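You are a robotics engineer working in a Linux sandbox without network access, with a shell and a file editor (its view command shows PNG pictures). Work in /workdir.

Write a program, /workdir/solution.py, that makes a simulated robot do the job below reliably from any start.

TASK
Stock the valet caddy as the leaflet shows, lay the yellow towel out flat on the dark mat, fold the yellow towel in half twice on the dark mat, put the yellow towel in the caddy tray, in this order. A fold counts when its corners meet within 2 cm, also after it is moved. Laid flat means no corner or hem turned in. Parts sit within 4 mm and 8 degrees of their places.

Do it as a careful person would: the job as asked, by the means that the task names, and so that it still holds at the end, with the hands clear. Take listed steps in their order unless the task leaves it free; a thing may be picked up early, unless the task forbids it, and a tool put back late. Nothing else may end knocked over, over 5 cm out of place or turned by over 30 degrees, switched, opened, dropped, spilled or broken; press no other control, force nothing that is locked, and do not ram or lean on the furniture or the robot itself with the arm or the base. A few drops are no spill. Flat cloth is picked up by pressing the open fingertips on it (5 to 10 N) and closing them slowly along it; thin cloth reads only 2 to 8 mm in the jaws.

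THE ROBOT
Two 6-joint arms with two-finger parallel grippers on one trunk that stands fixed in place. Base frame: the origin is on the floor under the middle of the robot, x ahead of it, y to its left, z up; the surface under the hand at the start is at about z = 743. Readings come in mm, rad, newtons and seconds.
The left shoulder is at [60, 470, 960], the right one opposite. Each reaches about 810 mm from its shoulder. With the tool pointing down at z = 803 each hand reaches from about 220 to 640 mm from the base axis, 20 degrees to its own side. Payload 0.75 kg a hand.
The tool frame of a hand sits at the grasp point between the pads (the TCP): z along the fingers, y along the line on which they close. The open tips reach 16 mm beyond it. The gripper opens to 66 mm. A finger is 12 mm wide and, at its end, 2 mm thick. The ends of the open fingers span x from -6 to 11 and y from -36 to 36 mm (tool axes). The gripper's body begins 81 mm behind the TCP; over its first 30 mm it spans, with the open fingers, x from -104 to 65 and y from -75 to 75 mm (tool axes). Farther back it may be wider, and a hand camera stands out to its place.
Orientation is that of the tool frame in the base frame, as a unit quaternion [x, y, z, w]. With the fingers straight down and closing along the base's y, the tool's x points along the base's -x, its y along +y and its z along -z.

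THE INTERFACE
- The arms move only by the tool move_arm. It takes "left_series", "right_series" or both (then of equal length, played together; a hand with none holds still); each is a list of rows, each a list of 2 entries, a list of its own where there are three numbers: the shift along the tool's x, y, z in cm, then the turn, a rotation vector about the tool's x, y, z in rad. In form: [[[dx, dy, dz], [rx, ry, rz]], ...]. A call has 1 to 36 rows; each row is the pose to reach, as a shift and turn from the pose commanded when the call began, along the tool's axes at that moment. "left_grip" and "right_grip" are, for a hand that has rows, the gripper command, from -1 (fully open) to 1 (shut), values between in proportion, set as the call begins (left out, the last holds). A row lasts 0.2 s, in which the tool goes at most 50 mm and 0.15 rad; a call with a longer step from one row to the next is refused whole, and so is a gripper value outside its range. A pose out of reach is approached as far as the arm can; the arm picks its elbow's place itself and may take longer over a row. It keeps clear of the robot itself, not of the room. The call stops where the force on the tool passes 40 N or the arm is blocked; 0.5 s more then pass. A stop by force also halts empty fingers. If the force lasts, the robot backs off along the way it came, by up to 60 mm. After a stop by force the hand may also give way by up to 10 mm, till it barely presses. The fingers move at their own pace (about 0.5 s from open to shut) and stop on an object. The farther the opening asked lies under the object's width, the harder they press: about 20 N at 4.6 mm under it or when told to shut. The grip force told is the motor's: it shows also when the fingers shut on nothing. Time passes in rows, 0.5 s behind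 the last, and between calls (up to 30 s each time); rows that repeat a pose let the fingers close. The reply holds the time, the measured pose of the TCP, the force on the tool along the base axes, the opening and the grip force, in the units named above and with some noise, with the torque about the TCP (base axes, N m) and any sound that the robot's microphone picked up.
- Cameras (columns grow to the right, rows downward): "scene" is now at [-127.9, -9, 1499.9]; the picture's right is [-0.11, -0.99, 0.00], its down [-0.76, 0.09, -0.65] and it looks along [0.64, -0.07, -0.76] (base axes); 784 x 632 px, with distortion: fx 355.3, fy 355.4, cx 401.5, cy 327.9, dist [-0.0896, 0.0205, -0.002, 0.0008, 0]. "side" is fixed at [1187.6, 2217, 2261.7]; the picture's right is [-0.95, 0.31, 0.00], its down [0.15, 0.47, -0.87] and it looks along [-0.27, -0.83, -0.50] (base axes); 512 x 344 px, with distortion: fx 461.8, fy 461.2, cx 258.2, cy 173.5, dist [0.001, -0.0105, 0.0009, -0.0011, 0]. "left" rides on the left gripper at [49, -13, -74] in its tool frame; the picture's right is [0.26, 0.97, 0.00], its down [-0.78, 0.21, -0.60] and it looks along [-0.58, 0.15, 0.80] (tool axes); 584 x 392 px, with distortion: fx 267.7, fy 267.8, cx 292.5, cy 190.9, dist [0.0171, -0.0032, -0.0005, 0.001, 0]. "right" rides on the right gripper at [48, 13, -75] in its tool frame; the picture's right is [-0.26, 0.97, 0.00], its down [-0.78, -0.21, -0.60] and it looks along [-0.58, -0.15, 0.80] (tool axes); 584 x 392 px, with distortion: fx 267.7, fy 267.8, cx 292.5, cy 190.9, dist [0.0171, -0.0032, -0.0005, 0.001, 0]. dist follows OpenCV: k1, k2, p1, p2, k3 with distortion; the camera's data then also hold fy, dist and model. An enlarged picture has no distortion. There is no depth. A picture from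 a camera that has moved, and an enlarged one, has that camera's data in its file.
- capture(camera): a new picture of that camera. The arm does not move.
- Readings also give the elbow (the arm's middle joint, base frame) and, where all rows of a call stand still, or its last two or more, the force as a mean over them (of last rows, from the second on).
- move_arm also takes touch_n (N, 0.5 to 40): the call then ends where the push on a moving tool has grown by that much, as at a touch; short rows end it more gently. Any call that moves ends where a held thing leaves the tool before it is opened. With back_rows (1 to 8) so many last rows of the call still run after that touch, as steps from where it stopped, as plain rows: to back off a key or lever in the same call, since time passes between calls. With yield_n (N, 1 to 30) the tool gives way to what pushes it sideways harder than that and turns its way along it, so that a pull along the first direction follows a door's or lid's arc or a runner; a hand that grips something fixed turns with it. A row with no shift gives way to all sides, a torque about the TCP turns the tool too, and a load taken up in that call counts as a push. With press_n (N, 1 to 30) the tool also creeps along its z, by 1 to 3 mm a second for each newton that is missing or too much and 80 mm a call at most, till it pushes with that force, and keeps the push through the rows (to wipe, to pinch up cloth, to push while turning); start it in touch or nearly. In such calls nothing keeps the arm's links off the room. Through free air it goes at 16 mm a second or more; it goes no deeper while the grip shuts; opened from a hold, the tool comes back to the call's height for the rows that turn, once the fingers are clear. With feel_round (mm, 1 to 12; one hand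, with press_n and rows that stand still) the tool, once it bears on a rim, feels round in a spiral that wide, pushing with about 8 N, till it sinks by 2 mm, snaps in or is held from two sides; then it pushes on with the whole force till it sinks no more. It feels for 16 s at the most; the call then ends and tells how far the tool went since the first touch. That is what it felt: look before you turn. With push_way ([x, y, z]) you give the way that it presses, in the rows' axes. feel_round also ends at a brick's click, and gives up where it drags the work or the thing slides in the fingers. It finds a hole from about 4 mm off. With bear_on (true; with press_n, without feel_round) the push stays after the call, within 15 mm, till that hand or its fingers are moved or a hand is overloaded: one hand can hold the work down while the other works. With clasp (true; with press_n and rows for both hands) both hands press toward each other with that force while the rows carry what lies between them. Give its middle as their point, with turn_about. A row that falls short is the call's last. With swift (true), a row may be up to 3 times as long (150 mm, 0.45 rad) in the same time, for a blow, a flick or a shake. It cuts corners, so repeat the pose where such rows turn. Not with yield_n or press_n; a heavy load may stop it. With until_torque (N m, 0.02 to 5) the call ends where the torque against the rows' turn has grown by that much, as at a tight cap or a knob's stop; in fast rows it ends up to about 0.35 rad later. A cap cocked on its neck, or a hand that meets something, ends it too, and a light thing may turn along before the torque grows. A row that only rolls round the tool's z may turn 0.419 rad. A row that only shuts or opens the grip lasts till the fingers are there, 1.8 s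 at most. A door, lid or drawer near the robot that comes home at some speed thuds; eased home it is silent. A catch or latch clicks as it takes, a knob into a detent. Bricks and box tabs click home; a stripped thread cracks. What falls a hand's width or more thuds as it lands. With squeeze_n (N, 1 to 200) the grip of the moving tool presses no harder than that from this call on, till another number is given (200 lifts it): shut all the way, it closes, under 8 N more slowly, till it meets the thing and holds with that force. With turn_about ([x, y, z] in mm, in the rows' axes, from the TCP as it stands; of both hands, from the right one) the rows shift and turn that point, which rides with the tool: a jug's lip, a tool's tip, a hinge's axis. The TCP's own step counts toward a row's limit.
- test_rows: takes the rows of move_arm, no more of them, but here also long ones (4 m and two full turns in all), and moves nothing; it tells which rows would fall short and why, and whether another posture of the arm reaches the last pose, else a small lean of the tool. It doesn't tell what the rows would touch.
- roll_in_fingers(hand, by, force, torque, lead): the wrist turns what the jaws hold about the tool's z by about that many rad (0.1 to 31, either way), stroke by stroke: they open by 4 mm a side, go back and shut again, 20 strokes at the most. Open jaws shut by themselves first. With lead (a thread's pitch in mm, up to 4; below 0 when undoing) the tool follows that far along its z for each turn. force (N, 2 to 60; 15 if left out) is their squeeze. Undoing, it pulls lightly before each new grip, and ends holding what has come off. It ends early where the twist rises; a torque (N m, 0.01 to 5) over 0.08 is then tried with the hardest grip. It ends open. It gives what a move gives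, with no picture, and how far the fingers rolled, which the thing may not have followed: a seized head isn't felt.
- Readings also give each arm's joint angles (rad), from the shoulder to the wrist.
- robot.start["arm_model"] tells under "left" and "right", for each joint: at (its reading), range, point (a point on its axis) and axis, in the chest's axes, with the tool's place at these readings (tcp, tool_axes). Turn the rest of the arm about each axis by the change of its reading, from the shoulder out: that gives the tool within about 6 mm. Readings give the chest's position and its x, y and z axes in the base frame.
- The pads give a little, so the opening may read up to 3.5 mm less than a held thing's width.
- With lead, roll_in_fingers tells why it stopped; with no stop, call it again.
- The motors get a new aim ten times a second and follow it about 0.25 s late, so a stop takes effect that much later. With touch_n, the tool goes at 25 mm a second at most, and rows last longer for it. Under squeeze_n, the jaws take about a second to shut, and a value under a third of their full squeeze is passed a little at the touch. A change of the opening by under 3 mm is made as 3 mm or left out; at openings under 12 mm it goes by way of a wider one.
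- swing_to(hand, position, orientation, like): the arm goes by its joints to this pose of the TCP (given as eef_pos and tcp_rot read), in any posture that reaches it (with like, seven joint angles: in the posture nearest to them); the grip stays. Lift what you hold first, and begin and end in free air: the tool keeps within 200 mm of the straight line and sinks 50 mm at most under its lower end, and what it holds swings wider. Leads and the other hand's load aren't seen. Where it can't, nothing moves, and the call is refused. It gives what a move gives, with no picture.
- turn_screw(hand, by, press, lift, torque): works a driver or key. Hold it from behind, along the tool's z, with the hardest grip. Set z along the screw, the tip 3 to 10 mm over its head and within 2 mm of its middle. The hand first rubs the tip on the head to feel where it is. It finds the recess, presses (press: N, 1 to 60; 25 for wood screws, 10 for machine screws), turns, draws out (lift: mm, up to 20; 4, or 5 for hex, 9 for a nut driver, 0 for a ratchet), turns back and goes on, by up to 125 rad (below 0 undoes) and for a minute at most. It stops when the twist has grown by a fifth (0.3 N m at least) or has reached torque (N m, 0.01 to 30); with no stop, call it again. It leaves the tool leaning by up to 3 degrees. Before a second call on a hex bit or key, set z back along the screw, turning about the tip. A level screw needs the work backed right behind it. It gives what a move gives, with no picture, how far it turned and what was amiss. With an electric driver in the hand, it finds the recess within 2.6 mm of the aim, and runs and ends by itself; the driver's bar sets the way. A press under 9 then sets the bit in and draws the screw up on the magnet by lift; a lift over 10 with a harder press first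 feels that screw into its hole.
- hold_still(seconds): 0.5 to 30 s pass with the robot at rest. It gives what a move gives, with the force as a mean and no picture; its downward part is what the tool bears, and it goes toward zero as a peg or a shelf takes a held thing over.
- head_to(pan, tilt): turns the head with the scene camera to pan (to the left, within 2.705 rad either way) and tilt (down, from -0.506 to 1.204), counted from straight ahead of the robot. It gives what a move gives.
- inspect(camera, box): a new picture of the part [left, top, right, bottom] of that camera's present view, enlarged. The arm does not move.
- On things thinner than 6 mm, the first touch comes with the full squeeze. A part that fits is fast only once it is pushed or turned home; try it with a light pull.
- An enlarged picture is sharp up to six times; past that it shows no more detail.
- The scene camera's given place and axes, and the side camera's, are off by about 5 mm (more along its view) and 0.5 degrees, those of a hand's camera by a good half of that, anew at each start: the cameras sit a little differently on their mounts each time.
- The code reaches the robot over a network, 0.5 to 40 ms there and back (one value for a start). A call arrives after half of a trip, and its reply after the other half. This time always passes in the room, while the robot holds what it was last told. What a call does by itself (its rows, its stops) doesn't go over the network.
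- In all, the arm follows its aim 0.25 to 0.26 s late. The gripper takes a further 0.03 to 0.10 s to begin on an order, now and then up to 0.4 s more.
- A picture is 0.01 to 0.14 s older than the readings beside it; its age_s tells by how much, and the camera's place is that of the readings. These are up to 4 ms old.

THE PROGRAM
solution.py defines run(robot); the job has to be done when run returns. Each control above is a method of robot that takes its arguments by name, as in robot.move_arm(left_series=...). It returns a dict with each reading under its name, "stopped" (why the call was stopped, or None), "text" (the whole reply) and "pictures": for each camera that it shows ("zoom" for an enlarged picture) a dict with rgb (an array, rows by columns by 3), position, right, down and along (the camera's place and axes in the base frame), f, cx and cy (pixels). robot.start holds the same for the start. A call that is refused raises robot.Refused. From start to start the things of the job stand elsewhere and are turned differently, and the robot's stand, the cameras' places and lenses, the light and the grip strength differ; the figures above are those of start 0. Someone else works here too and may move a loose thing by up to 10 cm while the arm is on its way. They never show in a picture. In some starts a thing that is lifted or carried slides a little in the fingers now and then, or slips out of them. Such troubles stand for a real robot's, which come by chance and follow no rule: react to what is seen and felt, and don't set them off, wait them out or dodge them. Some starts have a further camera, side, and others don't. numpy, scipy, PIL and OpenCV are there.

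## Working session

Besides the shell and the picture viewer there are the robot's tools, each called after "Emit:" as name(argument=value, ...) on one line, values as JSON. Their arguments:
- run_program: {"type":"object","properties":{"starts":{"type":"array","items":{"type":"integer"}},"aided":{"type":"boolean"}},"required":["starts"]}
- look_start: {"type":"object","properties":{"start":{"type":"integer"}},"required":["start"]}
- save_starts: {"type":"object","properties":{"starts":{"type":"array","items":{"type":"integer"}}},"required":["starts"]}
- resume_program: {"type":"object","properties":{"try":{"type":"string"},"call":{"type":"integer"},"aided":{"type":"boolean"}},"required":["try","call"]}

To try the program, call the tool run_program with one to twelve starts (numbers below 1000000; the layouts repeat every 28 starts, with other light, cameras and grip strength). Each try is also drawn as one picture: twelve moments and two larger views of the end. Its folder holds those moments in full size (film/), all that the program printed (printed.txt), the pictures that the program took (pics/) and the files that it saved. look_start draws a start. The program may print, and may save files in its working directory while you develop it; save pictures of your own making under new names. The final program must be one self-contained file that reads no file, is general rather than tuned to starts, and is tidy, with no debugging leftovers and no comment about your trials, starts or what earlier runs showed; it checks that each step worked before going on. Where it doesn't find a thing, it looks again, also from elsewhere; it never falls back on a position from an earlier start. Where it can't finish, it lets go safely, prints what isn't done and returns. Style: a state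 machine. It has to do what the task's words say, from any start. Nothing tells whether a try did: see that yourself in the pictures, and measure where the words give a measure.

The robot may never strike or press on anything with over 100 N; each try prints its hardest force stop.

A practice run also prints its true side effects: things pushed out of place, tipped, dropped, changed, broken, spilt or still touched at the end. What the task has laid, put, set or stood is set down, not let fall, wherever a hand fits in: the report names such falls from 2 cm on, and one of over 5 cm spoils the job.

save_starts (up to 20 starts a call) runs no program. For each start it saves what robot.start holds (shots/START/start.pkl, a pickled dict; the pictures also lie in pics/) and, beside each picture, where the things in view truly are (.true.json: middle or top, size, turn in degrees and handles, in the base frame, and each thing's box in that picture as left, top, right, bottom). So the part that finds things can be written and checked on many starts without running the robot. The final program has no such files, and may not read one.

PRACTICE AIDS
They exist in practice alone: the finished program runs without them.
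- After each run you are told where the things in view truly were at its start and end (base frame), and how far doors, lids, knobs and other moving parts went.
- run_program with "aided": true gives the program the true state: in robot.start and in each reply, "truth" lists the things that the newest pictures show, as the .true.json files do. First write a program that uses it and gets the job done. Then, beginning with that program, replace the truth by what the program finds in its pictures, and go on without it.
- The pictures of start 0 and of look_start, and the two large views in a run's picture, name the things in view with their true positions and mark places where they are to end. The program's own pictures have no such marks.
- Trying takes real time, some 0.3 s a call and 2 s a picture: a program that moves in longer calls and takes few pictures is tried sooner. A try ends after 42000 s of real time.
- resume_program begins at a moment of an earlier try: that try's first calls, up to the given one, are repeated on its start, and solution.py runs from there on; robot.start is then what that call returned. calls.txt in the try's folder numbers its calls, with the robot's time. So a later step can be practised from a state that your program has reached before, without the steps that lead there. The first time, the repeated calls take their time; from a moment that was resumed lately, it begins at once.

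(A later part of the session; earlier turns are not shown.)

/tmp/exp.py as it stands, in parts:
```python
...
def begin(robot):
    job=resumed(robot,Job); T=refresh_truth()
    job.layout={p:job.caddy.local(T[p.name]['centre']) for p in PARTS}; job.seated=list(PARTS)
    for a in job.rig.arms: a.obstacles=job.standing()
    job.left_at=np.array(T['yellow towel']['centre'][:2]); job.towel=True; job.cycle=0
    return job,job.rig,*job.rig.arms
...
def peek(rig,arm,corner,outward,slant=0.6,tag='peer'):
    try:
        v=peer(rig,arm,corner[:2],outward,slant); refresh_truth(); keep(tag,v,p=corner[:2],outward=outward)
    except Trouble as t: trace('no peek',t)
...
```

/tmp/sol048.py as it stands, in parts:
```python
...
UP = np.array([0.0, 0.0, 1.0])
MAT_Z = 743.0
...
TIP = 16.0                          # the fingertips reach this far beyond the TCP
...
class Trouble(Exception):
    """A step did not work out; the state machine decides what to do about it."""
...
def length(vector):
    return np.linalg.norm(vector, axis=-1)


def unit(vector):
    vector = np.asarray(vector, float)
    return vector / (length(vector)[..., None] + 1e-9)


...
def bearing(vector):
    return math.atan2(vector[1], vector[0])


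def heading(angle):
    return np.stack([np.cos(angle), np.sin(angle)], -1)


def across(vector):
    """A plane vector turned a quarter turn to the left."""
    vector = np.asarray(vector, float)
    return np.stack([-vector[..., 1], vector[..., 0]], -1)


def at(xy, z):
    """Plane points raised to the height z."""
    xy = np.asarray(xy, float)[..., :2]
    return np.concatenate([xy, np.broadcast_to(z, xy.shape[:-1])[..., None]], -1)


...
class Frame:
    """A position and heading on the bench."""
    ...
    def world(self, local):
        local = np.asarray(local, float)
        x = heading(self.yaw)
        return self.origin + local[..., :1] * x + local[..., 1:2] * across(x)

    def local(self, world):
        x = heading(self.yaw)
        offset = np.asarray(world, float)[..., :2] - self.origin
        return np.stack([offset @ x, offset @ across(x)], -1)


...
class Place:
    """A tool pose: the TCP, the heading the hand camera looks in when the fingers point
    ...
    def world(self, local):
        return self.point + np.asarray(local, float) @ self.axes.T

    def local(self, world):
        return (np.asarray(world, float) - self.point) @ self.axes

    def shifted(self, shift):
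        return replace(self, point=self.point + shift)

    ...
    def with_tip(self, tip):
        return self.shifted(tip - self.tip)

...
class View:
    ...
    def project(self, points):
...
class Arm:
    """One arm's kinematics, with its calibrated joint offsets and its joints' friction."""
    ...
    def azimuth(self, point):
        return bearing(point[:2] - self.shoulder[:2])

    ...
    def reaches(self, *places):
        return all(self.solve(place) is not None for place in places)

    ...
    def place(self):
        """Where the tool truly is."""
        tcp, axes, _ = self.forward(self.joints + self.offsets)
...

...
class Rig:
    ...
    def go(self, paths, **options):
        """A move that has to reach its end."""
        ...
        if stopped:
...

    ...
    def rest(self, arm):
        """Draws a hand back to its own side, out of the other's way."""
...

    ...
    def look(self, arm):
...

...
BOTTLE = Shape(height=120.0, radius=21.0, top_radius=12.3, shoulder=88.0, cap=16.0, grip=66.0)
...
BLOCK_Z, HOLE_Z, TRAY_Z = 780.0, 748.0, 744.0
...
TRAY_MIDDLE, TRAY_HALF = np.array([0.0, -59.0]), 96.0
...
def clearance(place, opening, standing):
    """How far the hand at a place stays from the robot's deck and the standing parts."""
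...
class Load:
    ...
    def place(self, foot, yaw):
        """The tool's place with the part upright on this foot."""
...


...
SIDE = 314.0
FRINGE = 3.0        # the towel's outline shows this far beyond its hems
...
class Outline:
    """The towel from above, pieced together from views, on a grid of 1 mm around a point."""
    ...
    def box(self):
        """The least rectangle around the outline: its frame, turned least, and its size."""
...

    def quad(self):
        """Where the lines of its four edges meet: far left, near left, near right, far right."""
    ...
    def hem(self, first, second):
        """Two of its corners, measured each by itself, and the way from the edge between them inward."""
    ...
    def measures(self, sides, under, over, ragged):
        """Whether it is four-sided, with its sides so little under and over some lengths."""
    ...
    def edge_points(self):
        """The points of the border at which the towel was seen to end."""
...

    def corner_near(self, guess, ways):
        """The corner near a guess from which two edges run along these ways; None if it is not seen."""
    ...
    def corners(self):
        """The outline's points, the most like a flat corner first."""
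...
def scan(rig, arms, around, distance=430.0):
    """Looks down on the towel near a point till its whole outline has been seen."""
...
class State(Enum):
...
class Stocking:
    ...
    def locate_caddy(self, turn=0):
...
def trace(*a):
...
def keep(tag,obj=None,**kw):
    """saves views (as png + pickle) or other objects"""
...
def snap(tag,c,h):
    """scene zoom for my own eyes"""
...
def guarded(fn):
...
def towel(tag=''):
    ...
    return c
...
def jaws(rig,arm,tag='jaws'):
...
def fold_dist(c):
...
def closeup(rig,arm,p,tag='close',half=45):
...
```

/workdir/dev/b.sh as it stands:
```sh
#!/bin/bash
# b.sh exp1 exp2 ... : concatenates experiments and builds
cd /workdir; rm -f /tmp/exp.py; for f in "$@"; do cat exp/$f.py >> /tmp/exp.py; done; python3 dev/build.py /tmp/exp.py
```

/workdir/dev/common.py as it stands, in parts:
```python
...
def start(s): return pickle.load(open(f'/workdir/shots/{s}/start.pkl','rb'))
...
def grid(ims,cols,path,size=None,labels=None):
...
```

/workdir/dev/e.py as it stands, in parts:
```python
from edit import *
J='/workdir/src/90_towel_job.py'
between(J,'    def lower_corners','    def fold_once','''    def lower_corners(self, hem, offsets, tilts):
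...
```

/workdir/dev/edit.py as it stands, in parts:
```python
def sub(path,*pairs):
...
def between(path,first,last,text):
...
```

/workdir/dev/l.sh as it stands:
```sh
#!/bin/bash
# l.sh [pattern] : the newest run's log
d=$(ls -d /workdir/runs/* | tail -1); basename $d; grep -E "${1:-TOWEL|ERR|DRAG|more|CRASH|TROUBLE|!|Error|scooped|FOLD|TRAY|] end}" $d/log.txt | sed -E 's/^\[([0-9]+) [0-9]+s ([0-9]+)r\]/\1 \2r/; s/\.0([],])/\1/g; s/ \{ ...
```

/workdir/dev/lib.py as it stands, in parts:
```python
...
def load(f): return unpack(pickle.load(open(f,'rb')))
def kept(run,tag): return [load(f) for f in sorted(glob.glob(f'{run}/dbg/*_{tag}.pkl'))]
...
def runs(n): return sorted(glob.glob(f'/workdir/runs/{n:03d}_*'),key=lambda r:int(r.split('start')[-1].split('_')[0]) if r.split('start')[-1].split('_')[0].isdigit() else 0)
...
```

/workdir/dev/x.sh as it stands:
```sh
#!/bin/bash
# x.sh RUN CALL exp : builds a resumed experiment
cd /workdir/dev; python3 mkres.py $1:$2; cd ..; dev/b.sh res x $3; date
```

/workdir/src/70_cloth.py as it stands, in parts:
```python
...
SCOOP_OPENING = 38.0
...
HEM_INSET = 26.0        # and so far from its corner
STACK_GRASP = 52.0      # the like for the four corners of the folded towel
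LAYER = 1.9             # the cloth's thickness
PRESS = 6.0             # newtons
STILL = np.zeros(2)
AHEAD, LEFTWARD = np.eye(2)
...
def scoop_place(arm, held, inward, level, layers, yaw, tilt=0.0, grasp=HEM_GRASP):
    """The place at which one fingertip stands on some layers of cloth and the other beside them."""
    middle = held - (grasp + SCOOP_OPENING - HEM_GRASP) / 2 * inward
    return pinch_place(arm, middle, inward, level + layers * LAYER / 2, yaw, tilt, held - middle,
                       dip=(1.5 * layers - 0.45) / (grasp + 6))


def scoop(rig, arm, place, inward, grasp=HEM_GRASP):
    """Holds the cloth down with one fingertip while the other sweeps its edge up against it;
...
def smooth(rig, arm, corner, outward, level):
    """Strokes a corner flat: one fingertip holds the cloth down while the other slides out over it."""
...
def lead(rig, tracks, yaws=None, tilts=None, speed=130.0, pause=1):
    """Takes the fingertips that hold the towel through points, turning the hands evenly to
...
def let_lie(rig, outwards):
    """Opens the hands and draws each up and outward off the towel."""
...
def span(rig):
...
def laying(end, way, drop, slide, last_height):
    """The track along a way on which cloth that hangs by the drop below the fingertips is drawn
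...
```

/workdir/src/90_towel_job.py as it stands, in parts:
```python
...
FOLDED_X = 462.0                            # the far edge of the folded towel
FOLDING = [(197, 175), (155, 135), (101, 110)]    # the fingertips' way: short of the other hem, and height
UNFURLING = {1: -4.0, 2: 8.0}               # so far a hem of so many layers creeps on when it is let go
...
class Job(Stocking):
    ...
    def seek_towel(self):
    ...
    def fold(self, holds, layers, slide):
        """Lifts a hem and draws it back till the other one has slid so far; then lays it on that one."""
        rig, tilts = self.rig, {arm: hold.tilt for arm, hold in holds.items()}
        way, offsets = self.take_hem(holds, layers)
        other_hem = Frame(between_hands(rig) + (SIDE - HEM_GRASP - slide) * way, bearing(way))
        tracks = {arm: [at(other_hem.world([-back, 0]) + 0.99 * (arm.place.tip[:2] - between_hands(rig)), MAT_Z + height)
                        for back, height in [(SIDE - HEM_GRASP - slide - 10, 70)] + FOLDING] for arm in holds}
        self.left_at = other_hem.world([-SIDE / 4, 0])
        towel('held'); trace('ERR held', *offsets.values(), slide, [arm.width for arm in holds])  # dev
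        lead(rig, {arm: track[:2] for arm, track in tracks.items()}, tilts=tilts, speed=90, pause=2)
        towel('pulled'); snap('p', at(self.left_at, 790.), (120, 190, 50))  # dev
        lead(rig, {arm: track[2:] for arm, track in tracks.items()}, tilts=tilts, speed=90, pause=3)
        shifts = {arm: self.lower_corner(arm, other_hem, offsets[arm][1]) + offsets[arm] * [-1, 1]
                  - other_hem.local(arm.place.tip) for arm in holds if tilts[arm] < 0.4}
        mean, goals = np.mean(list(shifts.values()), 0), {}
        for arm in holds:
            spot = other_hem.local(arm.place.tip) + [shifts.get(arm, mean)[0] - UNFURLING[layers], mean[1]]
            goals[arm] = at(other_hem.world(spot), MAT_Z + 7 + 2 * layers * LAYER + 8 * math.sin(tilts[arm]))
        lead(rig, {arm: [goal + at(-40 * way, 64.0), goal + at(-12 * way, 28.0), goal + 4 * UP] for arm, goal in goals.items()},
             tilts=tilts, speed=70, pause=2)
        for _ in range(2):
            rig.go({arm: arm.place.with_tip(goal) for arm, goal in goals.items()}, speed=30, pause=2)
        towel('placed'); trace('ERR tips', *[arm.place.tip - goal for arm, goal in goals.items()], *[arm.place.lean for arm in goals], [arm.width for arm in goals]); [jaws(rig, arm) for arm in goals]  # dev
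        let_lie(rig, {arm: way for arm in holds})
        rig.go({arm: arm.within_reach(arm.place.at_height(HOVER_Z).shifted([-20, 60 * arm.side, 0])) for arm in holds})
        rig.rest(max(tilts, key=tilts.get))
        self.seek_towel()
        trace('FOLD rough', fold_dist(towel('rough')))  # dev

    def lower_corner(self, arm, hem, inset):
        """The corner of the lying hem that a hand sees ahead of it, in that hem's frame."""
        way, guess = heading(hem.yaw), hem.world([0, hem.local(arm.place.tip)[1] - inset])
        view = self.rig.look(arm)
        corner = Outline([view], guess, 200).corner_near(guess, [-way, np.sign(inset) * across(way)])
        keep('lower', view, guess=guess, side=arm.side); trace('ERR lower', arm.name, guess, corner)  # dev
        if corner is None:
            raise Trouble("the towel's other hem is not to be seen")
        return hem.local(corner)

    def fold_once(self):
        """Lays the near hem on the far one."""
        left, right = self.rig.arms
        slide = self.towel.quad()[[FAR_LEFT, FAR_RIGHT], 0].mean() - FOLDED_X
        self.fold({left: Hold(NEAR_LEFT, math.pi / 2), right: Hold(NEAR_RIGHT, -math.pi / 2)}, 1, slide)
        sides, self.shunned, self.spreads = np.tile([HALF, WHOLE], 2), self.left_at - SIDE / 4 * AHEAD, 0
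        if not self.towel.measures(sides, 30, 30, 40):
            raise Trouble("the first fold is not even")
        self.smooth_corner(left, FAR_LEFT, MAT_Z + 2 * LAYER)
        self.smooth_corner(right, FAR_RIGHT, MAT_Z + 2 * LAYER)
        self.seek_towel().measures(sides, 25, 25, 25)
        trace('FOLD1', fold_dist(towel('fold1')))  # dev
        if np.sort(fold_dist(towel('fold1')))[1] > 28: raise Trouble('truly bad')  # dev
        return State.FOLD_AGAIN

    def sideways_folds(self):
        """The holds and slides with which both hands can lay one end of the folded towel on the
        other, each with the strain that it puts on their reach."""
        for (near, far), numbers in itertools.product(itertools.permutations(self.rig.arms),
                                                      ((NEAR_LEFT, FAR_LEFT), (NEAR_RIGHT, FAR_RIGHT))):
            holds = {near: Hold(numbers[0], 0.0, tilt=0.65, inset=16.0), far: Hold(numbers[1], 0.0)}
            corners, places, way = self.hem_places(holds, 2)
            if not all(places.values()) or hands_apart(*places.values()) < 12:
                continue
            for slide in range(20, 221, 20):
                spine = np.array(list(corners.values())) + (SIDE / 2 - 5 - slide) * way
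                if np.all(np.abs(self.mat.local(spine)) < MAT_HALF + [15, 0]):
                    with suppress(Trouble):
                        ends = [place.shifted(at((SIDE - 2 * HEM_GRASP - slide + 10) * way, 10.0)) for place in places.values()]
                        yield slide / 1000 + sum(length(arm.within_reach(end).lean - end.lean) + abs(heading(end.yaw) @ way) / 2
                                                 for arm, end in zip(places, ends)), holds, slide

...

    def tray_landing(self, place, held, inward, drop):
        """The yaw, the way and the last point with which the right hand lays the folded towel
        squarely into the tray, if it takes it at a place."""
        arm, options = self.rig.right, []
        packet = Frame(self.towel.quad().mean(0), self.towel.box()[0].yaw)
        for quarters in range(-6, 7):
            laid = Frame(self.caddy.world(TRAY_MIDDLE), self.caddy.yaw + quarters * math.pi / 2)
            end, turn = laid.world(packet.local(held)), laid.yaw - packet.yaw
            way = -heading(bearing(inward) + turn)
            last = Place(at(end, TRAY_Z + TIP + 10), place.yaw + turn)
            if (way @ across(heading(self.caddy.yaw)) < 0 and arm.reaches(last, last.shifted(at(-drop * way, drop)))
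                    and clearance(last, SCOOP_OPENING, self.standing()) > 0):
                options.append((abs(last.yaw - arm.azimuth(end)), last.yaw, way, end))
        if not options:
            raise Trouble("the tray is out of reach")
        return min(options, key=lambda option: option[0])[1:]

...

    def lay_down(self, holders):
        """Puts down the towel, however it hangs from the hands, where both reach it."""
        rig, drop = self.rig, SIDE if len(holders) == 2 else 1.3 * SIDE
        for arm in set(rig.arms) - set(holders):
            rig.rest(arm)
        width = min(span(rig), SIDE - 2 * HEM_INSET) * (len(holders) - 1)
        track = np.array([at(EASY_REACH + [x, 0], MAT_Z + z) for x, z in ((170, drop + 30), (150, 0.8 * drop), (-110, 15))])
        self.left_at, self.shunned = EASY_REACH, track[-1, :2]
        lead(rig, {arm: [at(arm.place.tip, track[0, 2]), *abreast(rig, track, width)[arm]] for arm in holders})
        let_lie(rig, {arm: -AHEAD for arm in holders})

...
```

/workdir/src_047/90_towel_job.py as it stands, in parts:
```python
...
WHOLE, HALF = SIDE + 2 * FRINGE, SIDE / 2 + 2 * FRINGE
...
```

View /workdir/view/a.png

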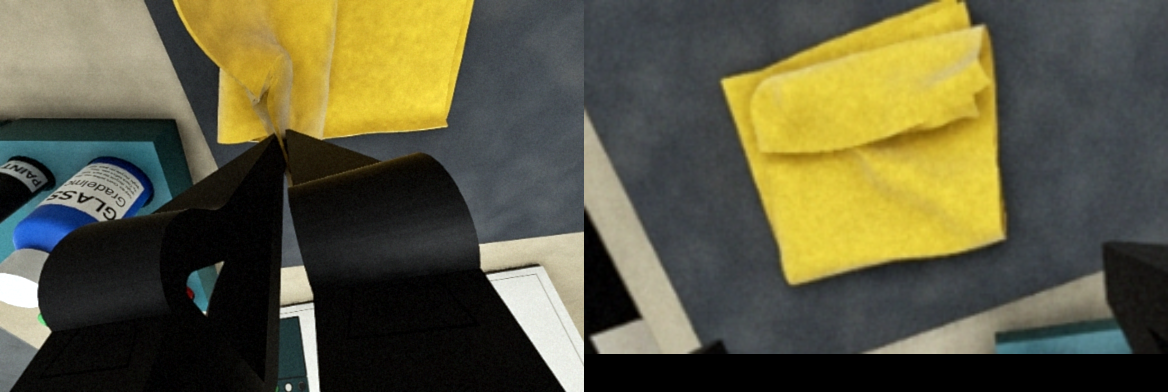

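```bash
cd /workdir/dev; cat > t.py <<'EOF'
from edit import *
p='/workdir/src/90_towel_job.py'
between(p,'        shifts = {arm: self.lower_corner(','        for _ in range(2):\n            rig.go({arm: arm.place.with_tip(goal)','''        corners = {arm: self.lower_corner(arm, other_hem, offsets[arm][1]) for arm in holds if tilts[arm] == 0}
        yaw = other_hem.yaw + np.mean([corner.yaw - other_hem.yaw for corner in corners.values()])
        spots = {arm: Frame(corner.origin, yaw).world(offsets[arm] * [-1, 1] - [UNFURLING[layers], 0])
                 for arm, corner in corners.items()}
        way, width, goals = heading(yaw), 0.99 * span(rig), {}
        for arm in holds:
            other, outward = rig.other(arm), -np.sign(offsets[arm][1]) * across(way)
            if arm not in spots:
                spots[arm] = spots[other] + width * outward + (offsets[other] - offsets[arm])[0] * way
            spot = spots[arm] + (width - length(spots[arm] - spots[other])) / 2 * outward
            goals[arm] = at(spot, MAT_Z + 7 + 2 * layers * LAYER + 8 * math.sin(tilts[arm]))
        lead(rig, {arm: [goal + at(-90 * way, 65.0), goal + at(-48 * way, 28.0), goal + 4 * UP] for arm, goal in goals.items()},
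             {arm: arm.place.yaw + yaw - other_hem.yaw for arm in holds}, tilts, speed=70, pause=2)
''')
between(p,'    def lower_corner(','    def fold_once(','''    def lower_corner(self, arm, hem, inset):
        """The corner of the lying hem that a hand sees ahead of it, and the heading square to that hem."""
        way, guess = heading(hem.yaw), hem.world([0, hem.local(arm.place.tip)[1] - inset])
        view = self.rig.look(arm)
        outline = Outline([view], guess, 200)
        corner = outline.corner_near(guess, [-way, np.sign(inset) * across(way)])
        keep('lower', view, guess=guess, side=arm.side)  # dev
        if corner is None:
            raise Trouble("the towel's other hem is not to be seen")
        ahead, aside = Frame(corner, hem.yaw).local(outline.edge_points()).T
        edge = (np.abs(aside) > 12) & (np.abs(aside) < 125) & (np.abs(ahead) < 6 + 0.25 * np.abs(aside))
        turn = -np.polyfit(aside[edge], ahead[edge], 1)[0] if edge.sum() > 60 else 0.0
        trace('ERR lower', arm.name, guess, corner, turn, edge.sum())  # dev
        return Frame(corner, hem.yaw + turn)

''')
sub(p,("[(197, 175), (155, 135), (101, 110)]","[(197, 175), (168, 133), (150, 112)]"))
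EOF
python3 t.py; cd ..; dev/x.sh 057_start25 735 x4
```

```text
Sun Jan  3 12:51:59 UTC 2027
```

Emit:
resume_program(try="057_start25", call=735, aided=true)

```text
start 25: the program ran to its end; ended at 1193 s after 10 calls; force stops 0; side effects: none; picture: runs/064_start25/film.png
truly, at the start (base frame, mm): valet caddy middle [513.0, -365.0, 760.0], turned -12.0 degrees; glass cleaner bottle middle [269.0, 479.0, 800.0], turned -76.0 degrees; wax bottle middle [342.0, 296.0, 800.0], turned -97.0 degrees; wheel cleaner bottle middle [330.0, 376.0, 800.0], turned -14.0 degrees; touch-up paint stick middle [415.0, 500.0, 782.0], turned -47.0 degrees; lacquer stick middle [256.0, 340.0, 782.0], turned -54.0 degrees; door seal stick middle [331.0, 453.0, 782.0], turned 34.0 degrees; lock oil stick middle [273.0, 421.0, 782.0], turned -161.0 degrees; yellow towel middle [552.0, 447.0, 755.0], its own corners [[557.0, 467.0, 741.0], [617.0, 397.0, 741.0], [540.0, 395.0, 753.0], [470.0, 579.0, 741.0]], 29% lying open; dark mat top [435.0, 40.0, 743.0], turned -90.0 degrees; caddy tray top [501.0, -423.0, 744.0], turned -12.0 degrees
truly, at the end (base frame, mm): valet caddy middle [513.0, -365.0, 760.0], turned -12.0 degrees; glass cleaner bottle middle [471.0, -227.0, 808.0], turned -130.0 degrees; wax bottle middle [539.0, -241.0, 808.0], turned 67.0 degrees; wheel cleaner bottle middle [606.0, -255.0, 808.0], turned -84.0 degrees; touch-up paint stick middle [452.0, -284.0, 790.0], turned -146.0 degrees; lacquer stick middle [502.0, -293.0, 790.0], turned 38.0 degrees; door seal stick middle [552.0, -303.0, 790.0], turned -10.0 degrees; lock oil stick middle [602.0, -313.0, 790.0], turned 176.0 degrees; yellow towel middle [384.0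, 49.0, 746.0], its own corners [[462.0, 202.0, 746.0], [456.0, -106.0, 751.0], [458.0, -106.0, 753.0], [459.0, 203.0, 757.0]], 49% lying open; dark mat top [435.0, 40.0, 743.0], turned -90.0 degrees; caddy tray top [501.0, -423.0, 744.0], turned -12.0 degrees; valet leaflet middle [797.0, -66.0, 873.0], turned -84.0 degrees
CRASH t(L)
                      ~~~~~~~~~~~~~~^^
  File "solution.py", line 2242, in fold_again
    raise Trouble("the towel's ends are out of reach")
<run_path>.Trouble: the towel's ends are out of reach
```

```bash
cd /workdir; dev/l.sh 'TOWEL|ERR|CRASH|peek|FOLD|] end|Trouble|VARI'; cd dev; python3 vj.py 3 400 300 64 25:jaws,p,peer,lower:38-200
```

```text
064_start25
745 17r VARIANT fold2 inf [] None
745 17r CRASH Traceback (most recent call last):
    raise Trouble("the towel's ends are out of reach")
<run_path>.Trouble: the towel's ends are out of reach
745 17r endTraceback (most recent call last):
  File "/workdir/dev/vj.py", line 12, in <module>
    grid(ims,cols,'/workdir/view/a.png',size=(w,h),labels=lab)
    ~~~~^^^^^^^^^^^^^^^^^^^^^^^^^^^^^^^^^^^^^^^^^^^^^^^^^^^^^^
  File "/workdir/dev/common.py", line 29, in grid
    cv2.imwrite(path,np.vstack([np.hstack(out[i:i+cols]) for i in range(0,len(out),cols)])[:,:,::-1])
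                     ~~~~~~~~~^^^^^^^^^^^^^^^^^^^^^^^^^^^^^^^^^^^^^^^^^^^^^^^^^^^^^^^^^^^^
    return _nx.concatenate(arrs, 0, dtype=dtype, casting=casting)
           ~~~~~~~~~~~~~~~^^^^^^^^^^^^^^^^^^^^^^^^^^^^^^^^^^^^^^^
ValueError: need at least one array to concatenate
```

View /workdir/view/a.png

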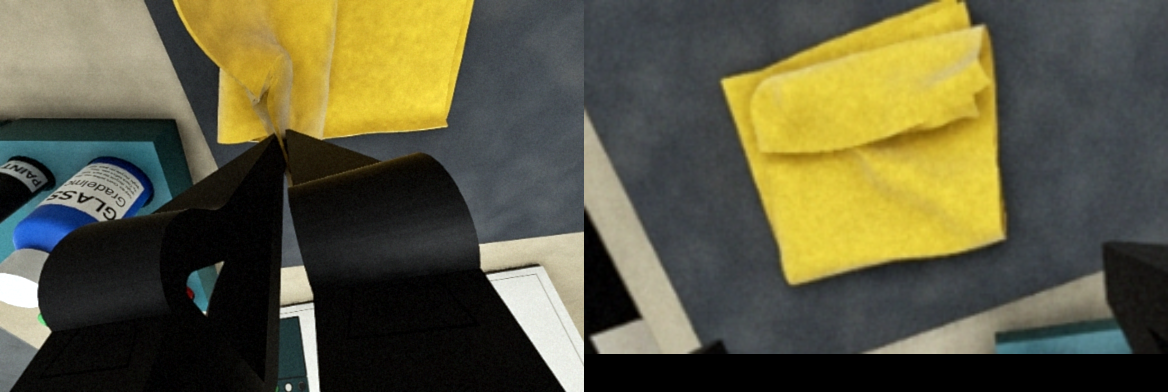

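```bash
cd /workdir/dev; cat > t.py <<'EOF'
from lib import *
st=pickle.load(open('/workdir/shots/0/start.pkl','rb')); L=Arm('left',st)
for tilt in (0.45,.55,.65):
  for x in (305,315,325,335):
    o=[]
    for y in (-70,-85,-100,-115,-130):
        p=scoop_place(L,np.array([x,y+26.]),LEFTWARD,MAT_Z,2,0.,tilt); o.append(p and (round(p.yaw,2),round(float(p.lean@heading(p.yaw)),2)))
    print(tilt,x,str(o).replace('np.float64',''))
EOF
python3 t.py; cd ..; sed -i 's/tilt=0.65, inset=16.0/tilt=0.55, inset=18.0/' src/90_towel_job.py;  dev/x.sh 057_start25 735 x4
```

```text
0.45 305 [((-0.15), 0.45), ((-0.15), 0.6), None, None, None]
0.45 315 [((-0.15), 0.45), ((-0.3), 0.45), ((-0.3), 0.6), ((-0.45), 0.55), None]
0.45 325 [((-0.15), 0.45), ((-0.3), 0.45), ((-0.3), 0.65), ((-0.45), 0.6), ((-0.6), 0.6)]
0.45 335 [((-0.15), 0.45), ((-0.3), 0.45), ((-0.3), 0.75), ((-0.45), 0.65), ((-0.6), 0.65)]
0.55 305 [((-0.15), 0.55), ((-0.15), 0.6), None, None, None]
0.55 315 [((-0.15), 0.55), ((-0.3), 0.55), ((-0.3), 0.6), ((-0.45), 0.55), None]
0.55 325 [((-0.15), 0.55), ((-0.3), 0.55), ((-0.3), 0.65), ((-0.45), 0.6), ((-0.6), 0.6)]
0.55 335 [((-0.15), 0.55), ((-0.3), 0.55), ((-0.3), 0.75), ((-0.45), 0.65), ((-0.6), 0.65)]
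0.65 305 [None, None, None, None, None]
0.65 315 [((-0.15), 0.65), None, None, None, None]
0.65 325 [((-0.15), 0.65), ((-0.3), 0.65), ((-0.3), 0.65), ((-0.45), 0.65), ((-0.6), 0.65)]
0.65 335 [((-0.15), 0.65), ((-0.3), 0.65), ((-0.3), 0.75), ((-0.45), 0.65), ((-0.6), 0.65)]
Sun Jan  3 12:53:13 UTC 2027
```

Emit:
resume_program(try="057_start25", call=735, aided=true)

```text
start 25: the program ran to its end; ended at 1263 s after 58 calls; force stops 0; side effects: none; picture: runs/065_start25/film.png
truly, at the start (base frame, mm): valet caddy middle [513.0, -365.0, 760.0], turned -12.0 degrees; glass cleaner bottle middle [269.0, 479.0, 800.0], turned -76.0 degrees; wax bottle middle [342.0, 296.0, 800.0], turned -97.0 degrees; wheel cleaner bottle middle [330.0, 376.0, 800.0], turned -14.0 degrees; touch-up paint stick middle [415.0, 500.0, 782.0], turned -47.0 degrees; lacquer stick middle [256.0, 340.0, 782.0], turned -54.0 degrees; door seal stick middle [331.0, 453.0, 782.0], turned 34.0 degrees; lock oil stick middle [273.0, 421.0, 782.0], turned -161.0 degrees; yellow towel middle [552.0, 447.0, 755.0], its own corners [[557.0, 467.0, 741.0], [617.0, 397.0, 741.0], [540.0, 395.0, 753.0], [470.0, 579.0, 741.0]], 29% lying open; dark mat top [435.0, 40.0, 743.0], turned -90.0 degrees; caddy tray top [501.0, -423.0, 744.0], turned -12.0 degrees
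truly, at the end (base frame, mm): valet caddy middle [513.0, -365.0, 760.0], turned -12.0 degrees; glass cleaner bottle middle [471.0, -227.0, 808.0], turned -130.0 degrees; wax bottle middle [539.0, -241.0, 808.0], turned 67.0 degrees; wheel cleaner bottle middle [606.0, -255.0, 808.0], turned -84.0 degrees; touch-up paint stick middle [452.0, -284.0, 790.0], turned -146.0 degrees; lacquer stick middle [502.0, -293.0, 790.0], turned 38.0 degrees; door seal stick middle [552.0, -303.0, 790.0], turned -10.0 degrees; lock oil stick middle [602.0, -313.0, 790.0], turned 176.0 degrees; yellow towel middle [402.0, -53.0, 749.0], its own corners [[476.0, 17.0, 744.0], [461.0, -22.0, 766.0], [480.0, 13.0, 762.0], [479.0, 16.0, 749.0]], 26% lying open; dark mat top [435.0, 40.0, 743.0], turned -90.0 degrees; caddy tray top [501.0, -423.0, 744.0], turned -12.0 degrees; valet leaflet middle [797.0, -66.0, 873.0], turned -84.0 degrees
CRASH 249, in fold_again
    if fold_dist(towel('fold2')).max() > 40: raise Trouble('truly bad')  # dev
                                             ^^^^^^^^^^^^^^^^^^^^^^^^^^
<run_path>.Trouble: truly bad
```

```bash
cd /workdir; dev/l.sh 'TOWEL|ERR|CRASH|peek|FOLD|] end|Trouble|VARI'; cd dev; python3 vj.py 3 400 300 65 25:jaws,p,peer,lower:38-200
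```

```text
065_start25
748 23r VARIANT fold2 0.47 [[left,2],[right,3]] 200
770 115r TOWEL held [[461,202,746],[443,-79,753],[452,-81,761],[459,201,758]] open 0.46 top 771.00
770 115r ERR held [24.1,-26.8] [29.6,20.8] 200 [2.60,3.20]
772 131r TOWEL pulled [[476,17,744],[447,-186,918],[455,-187,926],[474,16,757]] open 0.34 top 935.00
776 142r ERR lower right [455.8,14.3] [478.8,24.4] 0.00 30
780 170r TOWEL placed [[476,17,746],[462,-19,753],[470,-21,762],[476,14,756]] open 0.25 top 777.00
780 170r ERR tips [-0.7,1.12,-2.69] [-1.44,-0.46,-2] [0.5,-0.2] [0.12,0.14] [2.60,3.20]
791 193r TOWEL rough [[476,17,744],[461,-22,766],[480,13,762],[479,16,749]] open 0.26 top 771.00
791 193r FOLD rough [47,19,6,40,45,13]
792 193r TOWEL fold2 [[476,17,744],[461,-22,766],[480,13,762],[479,16,749]] open 0.26 top 771.00
792 193r FOLD2 [47,19,6,40,45,13]
793 194r TOWEL fold2 [[476,17,744],[461,-22,766],[480,13,762],[479,16,749]] open 0.26 top 771.00
793 194r CRASH Traceback (most recent call last):
    if fold_dist(towel('fold2')).max() > 40: raise Trouble('truly bad')  # dev
<run_path>.Trouble: truly bad
793 194r end
```

```bash
cd /workdir/dev; cat > vq.py <<'EOF'
"""vq.py run [tags] : kept pictures and a crop of the last scan"""
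from lib import *
r=runs(int(sys.argv[1]))[0]; tags=(sys.argv[2] if len(sys.argv)>2 else 'jaws,lower,peer').split(',')
k=kept(r,'scan')[-1]; v=k['obj'][-1]; c=np.array(kept(r,'scan')[-1]['around']); uv=v.project(at(c,750.)).astype(int)
ks=sorted([k for t in tags for k in kept(r,t)],key=lambda k:k['n'])
ims=[k['obj'].rgb for k in ks]+[v.rgb[max(uv[1]-90,0):uv[1]+90,max(uv[0]-130,0):uv[0]+130]]
grid(ims,min(4,(len(ims)+1)//2),'/workdir/view/a.png',size=(390,262))
EOF
python3 vq.py 65
```

```text
(no output)
```

View /workdir/view/a.png

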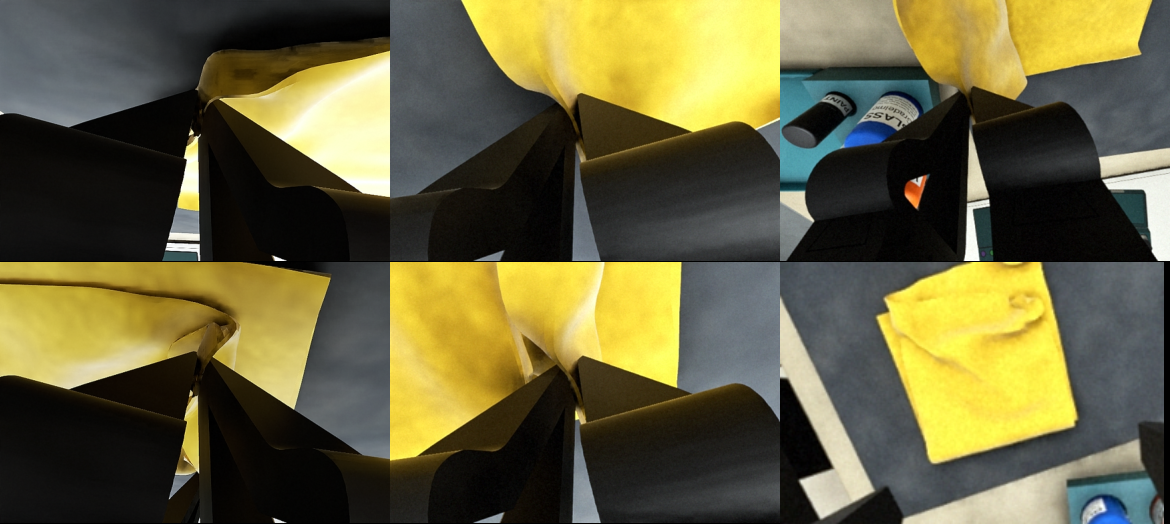

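```bash
cd /workdir; cat > exp/x5.py <<'EOF'
def main(robot):
    job,rig,L,R=begin(robot); rig.rest(L)
    c=np.array([480.,18]); out=unit(np.array([1.,1]))
    peek(rig,R,c,out,0.3)
    for i in range(2):
        smooth(rig,R,c,out,MAT_Z+4*LAYER); trace('FOLD',fold_dist(towel('smoothed'))); peek(rig,R,c,out,0.3)
    rig.rest(R)
run=guarded(main)
EOF
dev/x.sh 065_start25 791 x5
```

```text
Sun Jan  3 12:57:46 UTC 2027
```

Emit:
resume_program(try="065_start25", call=791, aided=true)

```text
start 25: the program ran to its end; ended at 1335 s after 46 calls; force stops 0; side effects: none; picture: runs/066_start25/film.png
truly, at the start (base frame, mm): valet caddy middle [513.0, -365.0, 760.0], turned -12.0 degrees; glass cleaner bottle middle [269.0, 479.0, 800.0], turned -76.0 degrees; wax bottle middle [342.0, 296.0, 800.0], turned -97.0 degrees; wheel cleaner bottle middle [330.0, 376.0, 800.0], turned -14.0 degrees; touch-up paint stick middle [415.0, 500.0, 782.0], turned -47.0 degrees; lacquer stick middle [256.0, 340.0, 782.0], turned -54.0 degrees; door seal stick middle [331.0, 453.0, 782.0], turned 34.0 degrees; lock oil stick middle [273.0, 421.0, 782.0], turned -161.0 degrees; yellow towel middle [552.0, 447.0, 755.0], its own corners [[557.0, 467.0, 741.0], [617.0, 397.0, 741.0], [540.0, 395.0, 753.0], [470.0, 579.0, 741.0]], 29% lying open; dark mat top [435.0, 40.0, 743.0], turned -90.0 degrees; caddy tray top [501.0, -423.0, 744.0], turned -12.0 degrees
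truly, at the end (base frame, mm): valet caddy middle [513.0, -365.0, 760.0], turned -12.0 degrees; glass cleaner bottle middle [471.0, -227.0, 808.0], turned -130.0 degrees; wax bottle middle [539.0, -241.0, 808.0], turned 67.0 degrees; wheel cleaner bottle middle [606.0, -255.0, 808.0], turned -84.0 degrees; touch-up paint stick middle [452.0, -284.0, 790.0], turned -146.0 degrees; lacquer stick middle [502.0, -293.0, 790.0], turned 38.0 degrees; door seal stick middle [552.0, -303.0, 790.0], turned -10.0 degrees; lock oil stick middle [602.0, -313.0, 790.0], turned 176.0 degrees; yellow towel middle [403.0, -45.0, 748.0], its own corners [[476.0, 17.0, 744.0], [469.0, 23.0, 762.0], [488.0, 28.0, 754.0], [480.0, 18.0, 745.0]], 27% lying open; dark mat top [435.0, 40.0, 743.0], turned -90.0 degrees; caddy tray top [501.0, -423.0, 744.0], turned -12.0 degrees
```

```bash
cd /workdir; dev/l.sh 'TOWEL|ERR|CRASH|peek|FOLD|] end|Trouble|VARI|pressed'; cd dev; python3 vj.py 3 480 330 66 25:peer
```

```text
066_start25
804 30r   pressed [435.9,-26.5,750.4] [-9.7,-9.3,10.1]
805 38r   pressed [435.9,-26.5,750.4] [-7.9,-7.6,9.2]
812 79r TOWEL smoothed [[476,17,744],[472,12,764],[489,25,755],[481,18,745]] open 0.27 top 764.00
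812 79r FOLD [21,19,5,23,22,15]
823 106r   pressed [435.4,-26.4,750.3] [0.9,-2.4,10.1]
824 112r   pressed [435.4,-26.3,750.4] [-3.6,-3.5,8.7]
831 151r TOWEL smoothed [[476,17,744],[469,23,762],[488,28,754],[480,18,745]] open 0.27 top 762.00
831 151r FOLD [20,19,4,21,21,16]
837 165r end
```

View /workdir/view/a.png

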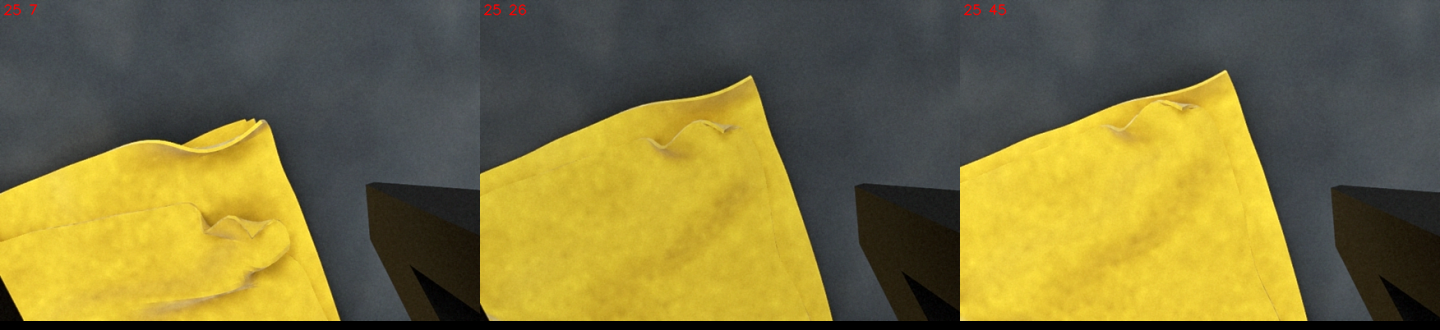

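```bash
cd /workdir/dev; cat > t.py <<'EOF'
from edit import *
p='/workdir/src/90_towel_job.py'
between(p,'    def tray_landing(','    def lay_down(','''    def stowings(self):
        """The ways to take the folded towel by one of its open edges and lay it squarely into the tray,
        each with the strain that it puts on the right hand's reach."""
        arm = self.rig.right
        packet = Frame(self.towel.quad().mean(0), self.towel.box()[0].yaw)
        for step in (1, 3):
            (corner, other), inward = self.towel.hem(self.stack, (self.stack + step) % 4)
            held = corner + (FRINGE + STACK_GRASP) * inward + STACK_INSET * unit(other - corner)
            place = scoop_place(arm, held, inward, MAT_Z, 4, arm.azimuth(held), grasp=STACK_GRASP)
            for quarters in range(-6, 7) if place else ():
                laid = Frame(self.caddy.world(TRAY_MIDDLE), self.caddy.yaw + quarters * math.pi / 2)
                end, turn = laid.world(packet.local(held)), laid.yaw - packet.yaw
                way = -heading(bearing(inward) + turn)
                last = Place(at(end, TRAY_Z + TIP + 14), place.yaw + turn)
                if (arm.reaches(last, last.shifted(at(25 * way, 30.0))) and abs(last.yaw - arm.azimuth(end)) < 2.4
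                        and clearance(last.shifted(at(20 * way, 20.0)), SCOOP_OPENING, arm.obstacles) > 5):
                    strain = length(place.lean) + 2 * abs(heading(place.yaw) @ inward) + 0.1 * abs(turn)
                    yield strain, place, inward, last, way

    def stow(self):
        """Takes the folded towel by all its layers and lays it into the tray."""
        rig, arm = self.rig, self.rig.right
        rig.rest(rig.left)
        self.locate_caddy()
        options = sorted(self.stowings(), key=lambda option: option[0])
        trace('VARIANT stow', [(o[0], np.round(o[2]), np.round(o[4])) for o in options])  # dev
        if not options:
            raise Trouble("the folded towel or the tray is out of reach")
        _, place, inward, last, way = options[0]
        held = scoop(rig, arm, place, inward, STACK_GRASP)
        trace('FOLD held', fold_dist(towel('held3')), arm.width)  # dev
        drop = SIDE / 2 - STACK_GRASP
        track = laying(last.point[:2], way, drop, 10.0, 16.0)
        high = HOLE_Z + BOTTLE.height + drop + 45
        self.left_at, self.shunned = self.caddy.world(TRAY_MIDDLE), track[0, :2]
        lead(rig, {arm: [at(held + 20 * inward, MAT_Z + 0.5 * drop), at(held + 0.6 * drop * inward, MAT_Z + drop),
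                         at(held + 0.6 * drop * inward, high)]}, speed=90)
        trace('FOLD hung', fold_dist(towel('hang4')), arm.width); snap('p', arm.place.tip - 60 * UP, (90, 110, 80))  # dev
        lead(rig, {arm: [at(track[0], high)]}, {arm: last.yaw}, speed=100)
        lead(rig, {arm: track[:1]}, pause=3)
        snap('p', at(self.caddy.world(TRAY_MIDDLE), 810.0), (100, 100, 80))  # dev
        lead(rig, {arm: track[1:]}, speed=70)
        trace('FOLD in', fold_dist(towel('in'))); jaws(rig, arm)  # dev
        let_lie(rig, {arm: way})
        return State.CHECK_TRAY

    def check_tray(self):
        rig = self.rig
        self.towel = scan(rig, [rig.right], self.left_at, 330)
        c = towel('tray'); trace('TRAY', self.caddy.local(self.towel.middle) - TRAY_MIDDLE, fold_dist(c)); closeup(rig, rig.right, c.mean(0), 'p')  # dev
        if not self.towel.measures(HALF, 45, 35, 50):
            raise Trouble("the towel does not lie folded in the tray")
        rig.rest(rig.right)
        return State.DONE

''')
p='/workdir/src/70_cloth.py'
sub(p,("STACK_GRASP = 52.0      # the like for the four corners of the folded towel","STACK_GRASP, STACK_INSET = 36.0, 66.0       # the like for the four hems of the folded towel"),
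("dip=(1.5 * layers - 0.45) / (grasp + 6))","dip=DIPS[layers])"),
("PRESS = 6.0 ","DIPS = {1: 0.033, 2: 0.08, 4: 0.21}         # a hand's lean with one fingertip on so many layers\nPRESS = 6.0 "))
EOF
python3 t.py; cd ..; cat > exp/x6.py <<'EOF'
def main(robot):
    job,rig,L,R=begin(robot); job.seek_towel(); c=towel('begin'); job.stack=length(job.towel.quad()-c.mean(0)[:2]).argmin()
    job.locate_caddy=lambda:None
    job.stow(); job.check_tray()
run=guarded(main)
EOF
dev/x.sh 066_start25 837 x6
```

```text
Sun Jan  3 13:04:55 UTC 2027
```

Emit:
resume_program(try="066_start25", call=837, aided=true)

```text
start 25: the program ran to its end; ended at 1384 s after 40 calls; force stops 0; side effects: none; picture: runs/067_start25/film.png
truly, at the start (base frame, mm): valet caddy middle [513.0, -365.0, 760.0], turned -12.0 degrees; glass cleaner bottle middle [269.0, 479.0, 800.0], turned -76.0 degrees; wax bottle middle [342.0, 296.0, 800.0], turned -97.0 degrees; wheel cleaner bottle middle [330.0, 376.0, 800.0], turned -14.0 degrees; touch-up paint stick middle [415.0, 500.0, 782.0], turned -47.0 degrees; lacquer stick middle [256.0, 340.0, 782.0], turned -54.0 degrees; door seal stick middle [331.0, 453.0, 782.0], turned 34.0 degrees; lock oil stick middle [273.0, 421.0, 782.0], turned -161.0 degrees; yellow towel middle [552.0, 447.0, 755.0], its own corners [[557.0, 467.0, 741.0], [617.0, 397.0, 741.0], [540.0, 395.0, 753.0], [470.0, 579.0, 741.0]], 29% lying open; dark mat top [435.0, 40.0, 743.0], turned -90.0 degrees; caddy tray top [501.0, -423.0, 744.0], turned -12.0 degrees
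truly, at the end (base frame, mm): valet caddy middle [513.0, -365.0, 760.0], turned -12.0 degrees; glass cleaner bottle middle [471.0, -227.0, 808.0], turned -130.0 degrees; wax bottle middle [539.0, -241.0, 808.0], turned 67.0 degrees; wheel cleaner bottle middle [606.0, -255.0, 808.0], turned -84.0 degrees; touch-up paint stick middle [452.0, -284.0, 790.0], turned -146.0 degrees; lacquer stick middle [502.0, -293.0, 790.0], turned 38.0 degrees; door seal stick middle [552.0, -303.0, 790.0], turned -10.0 degrees; lock oil stick middle [602.0, -313.0, 790.0], turned 176.0 degrees; yellow towel middle [479.0, -424.0, 757.0], its own corners [[490.0, -364.0, 746.0], [549.0, -363.0, 762.0], [572.0, -362.0, 745.0], [567.0, -381.0, 745.0]], 21% lying open; dark mat top [435.0, 40.0, 743.0], turned -90.0 degrees; caddy tray top [501.0, -423.0, 744.0], turned -12.0 degrees; valet leaflet middle [797.0, -66.0, 873.0], turned -84.0 degrees
CRASH            ~~~~~~~~~~~~~~^^
  File "solution.py", line 2304, in check_tray
    raise Trouble("the towel does not lie folded in the tray")
<run_path>.Trouble: the towel does not lie folded in the tray
```

```bash
cd /workdir; dev/l.sh 'TOWEL|ERR|CRASH|TRAY|FOLD|] end|Trouble|VARI|pressed|scooped'; cd dev; python3 vq.py 67 jaws,p
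```

```text
067_start25
845 9r TOWEL begin [[476,17,744],[469,23,762],[488,28,754],[480,18,745]] open 0.27 top 762.00
845 9r VARIANT stow [[0.51,[-1,0],[1,-0]],[0.67,[-1,0],[-0,-1]],[0.83,[-1,0],[-1,0]],[1.41,[-0,-1],[-1,0]],[1.45,[-0,-1],[1,-0]]]
851 23r   pressed [470.1,-28.6,753.9] [-2.6,-2.8,10.3]
854 35r   scooped [447.3,-27.6] [0.33,-2.2] 4.40
855 36r TOWEL held3 [[476,15,745],[459,16,778],[482,15,765],[472,0,760]] open 0.26 top 778.00
855 36r FOLD held [37,21,22,26,27,19] 4.40
857 57r TOWEL hang4 [[397,19,861],[358,29,1041],[401,29,1046],[400,8,1043]] open 0.11 top 1051.00
857 57r FOLD hung [184,185,182,43,47,21] 4.20
864 103r TOWEL in [[490,-364,745],[554,-364,764],[573,-363,745],[571,-383,745]] open 0.20 top 785.00
864 103r FOLD in [67,83,83,27,32,20]
874 122r TOWEL tray [[490,-364,746],[549,-363,762],[572,-362,745],[567,-381,745]] open 0.21 top 782.00
874 122r TRAY [-19.1,0.1] [61,82,79,29,31,20]
877 124r CRASH Traceback (most recent call last):
    raise Trouble("the towel does not lie folded in the tray")
<run_path>.Trouble: the towel does not lie folded in the tray
877 124r end
```

View /workdir/view/a.png

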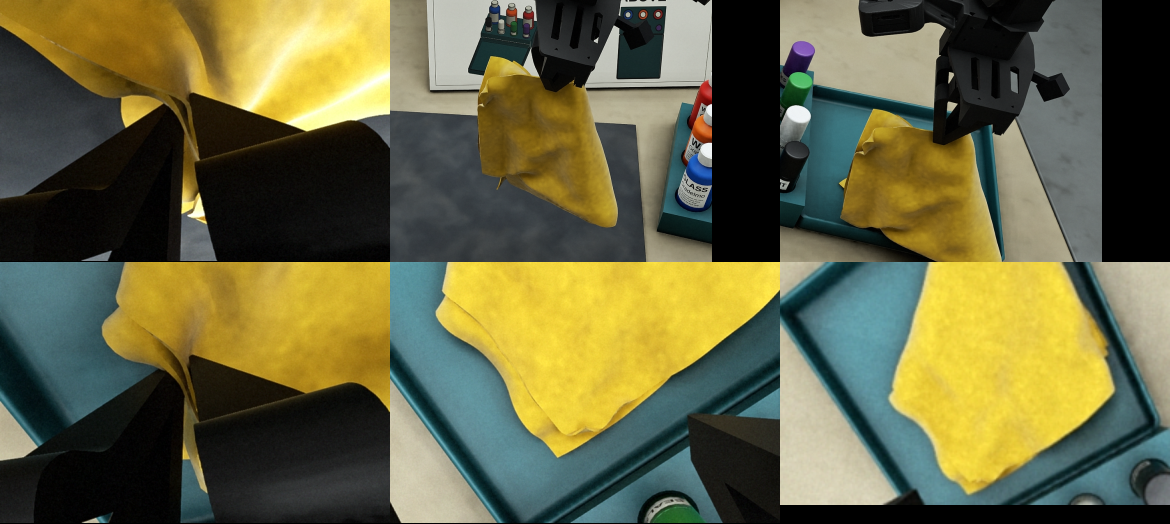

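```bash
cd /workdir/dev; cat > t.py <<'EOF'
from edit import *
p='/workdir/src/90_towel_job.py'
sub(p,('''        for step in (1, 3):
            (corner, other), inward = self.towel.hem(self.stack, (self.stack + step) % 4)
            held = corner + (FRINGE + STACK_GRASP) * inward + STACK_INSET * unit(other - corner)
''','''        for numbers in self.edges:
            corners, inward = self.towel.hem(*numbers)
            held = np.mean(corners, 0) + (FRINGE + STACK_GRASP) * inward
'''),("way, drop, 10.0, 16.0)","way, drop, 25.0, 16.0)"))
EOF
python3 t.py; cd ..; grep -n "^TRAY\|^HOLE_Z\|^CADDY\|^BLOCK" src/40_kit.py; sed -i 's/job.locate_caddy=lambda:None/job.locate_caddy=lambda:None; job.edges=[(NEAR_LEFT,NEAR_RIGHT)]/' exp/x6.py; dev/x.sh 066_start25 837 x6
```

```text
34:BLOCK_Z, HOLE_Z, TRAY_Z = 780.0, 748.0, 744.0
35:BLOCK = np.array([[-102.0, 42.0], [102.0, 42.0], [102.0, 161.0], [-102.0, 161.0]])
36:TRAY_MIDDLE, TRAY_HALF = np.array([0.0, -59.0]), 96.0
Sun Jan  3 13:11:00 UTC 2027
```

Emit:
resume_program(try="066_start25", call=837, aided=true)

```text
start 25: the program ran to its end; ended at 1391 s after 42 calls; force stops 0; side effects: none; picture: runs/068_start25/film.png
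truly, at the start (base frame, mm): valet caddy middle [513.0, -365.0, 760.0], turned -12.0 degrees; glass cleaner bottle middle [269.0, 479.0, 800.0], turned -76.0 degrees; wax bottle middle [342.0, 296.0, 800.0], turned -97.0 degrees; wheel cleaner bottle middle [330.0, 376.0, 800.0], turned -14.0 degrees; touch-up paint stick middle [415.0, 500.0, 782.0], turned -47.0 degrees; lacquer stick middle [256.0, 340.0, 782.0], turned -54.0 degrees; door seal stick middle [331.0, 453.0, 782.0], turned 34.0 degrees; lock oil stick middle [273.0, 421.0, 782.0], turned -161.0 degrees; yellow towel middle [552.0, 447.0, 755.0], its own corners [[557.0, 467.0, 741.0], [617.0, 397.0, 741.0], [540.0, 395.0, 753.0], [470.0, 579.0, 741.0]], 29% lying open; dark mat top [435.0, 40.0, 743.0], turned -90.0 degrees; caddy tray top [501.0, -423.0, 744.0], turned -12.0 degrees
truly, at the end (base frame, mm): valet caddy middle [513.0, -365.0, 760.0], turned -12.0 degrees; glass cleaner bottle middle [471.0, -227.0, 808.0], turned -130.0 degrees; wax bottle middle [539.0, -241.0, 808.0], turned 67.0 degrees; wheel cleaner bottle middle [606.0, -255.0, 808.0], turned -84.0 degrees; touch-up paint stick middle [452.0, -284.0, 790.0], turned -146.0 degrees; lacquer stick middle [502.0, -293.0, 790.0], turned 38.0 degrees; door seal stick middle [552.0, -303.0, 790.0], turned -10.0 degrees; lock oil stick middle [602.0, -313.0, 790.0], turned 176.0 degrees; yellow towel middle [507.0, -432.0, 753.0], its own corners [[583.0, -395.0, 745.0], [582.0, -377.0, 765.0], [606.0, -374.0, 745.0], [593.0, -389.0, 748.0]], 26% lying open; dark mat top [435.0, 40.0, 743.0], turned -90.0 degrees; caddy tray top [501.0, -423.0, 744.0], turned -12.0 degrees
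```

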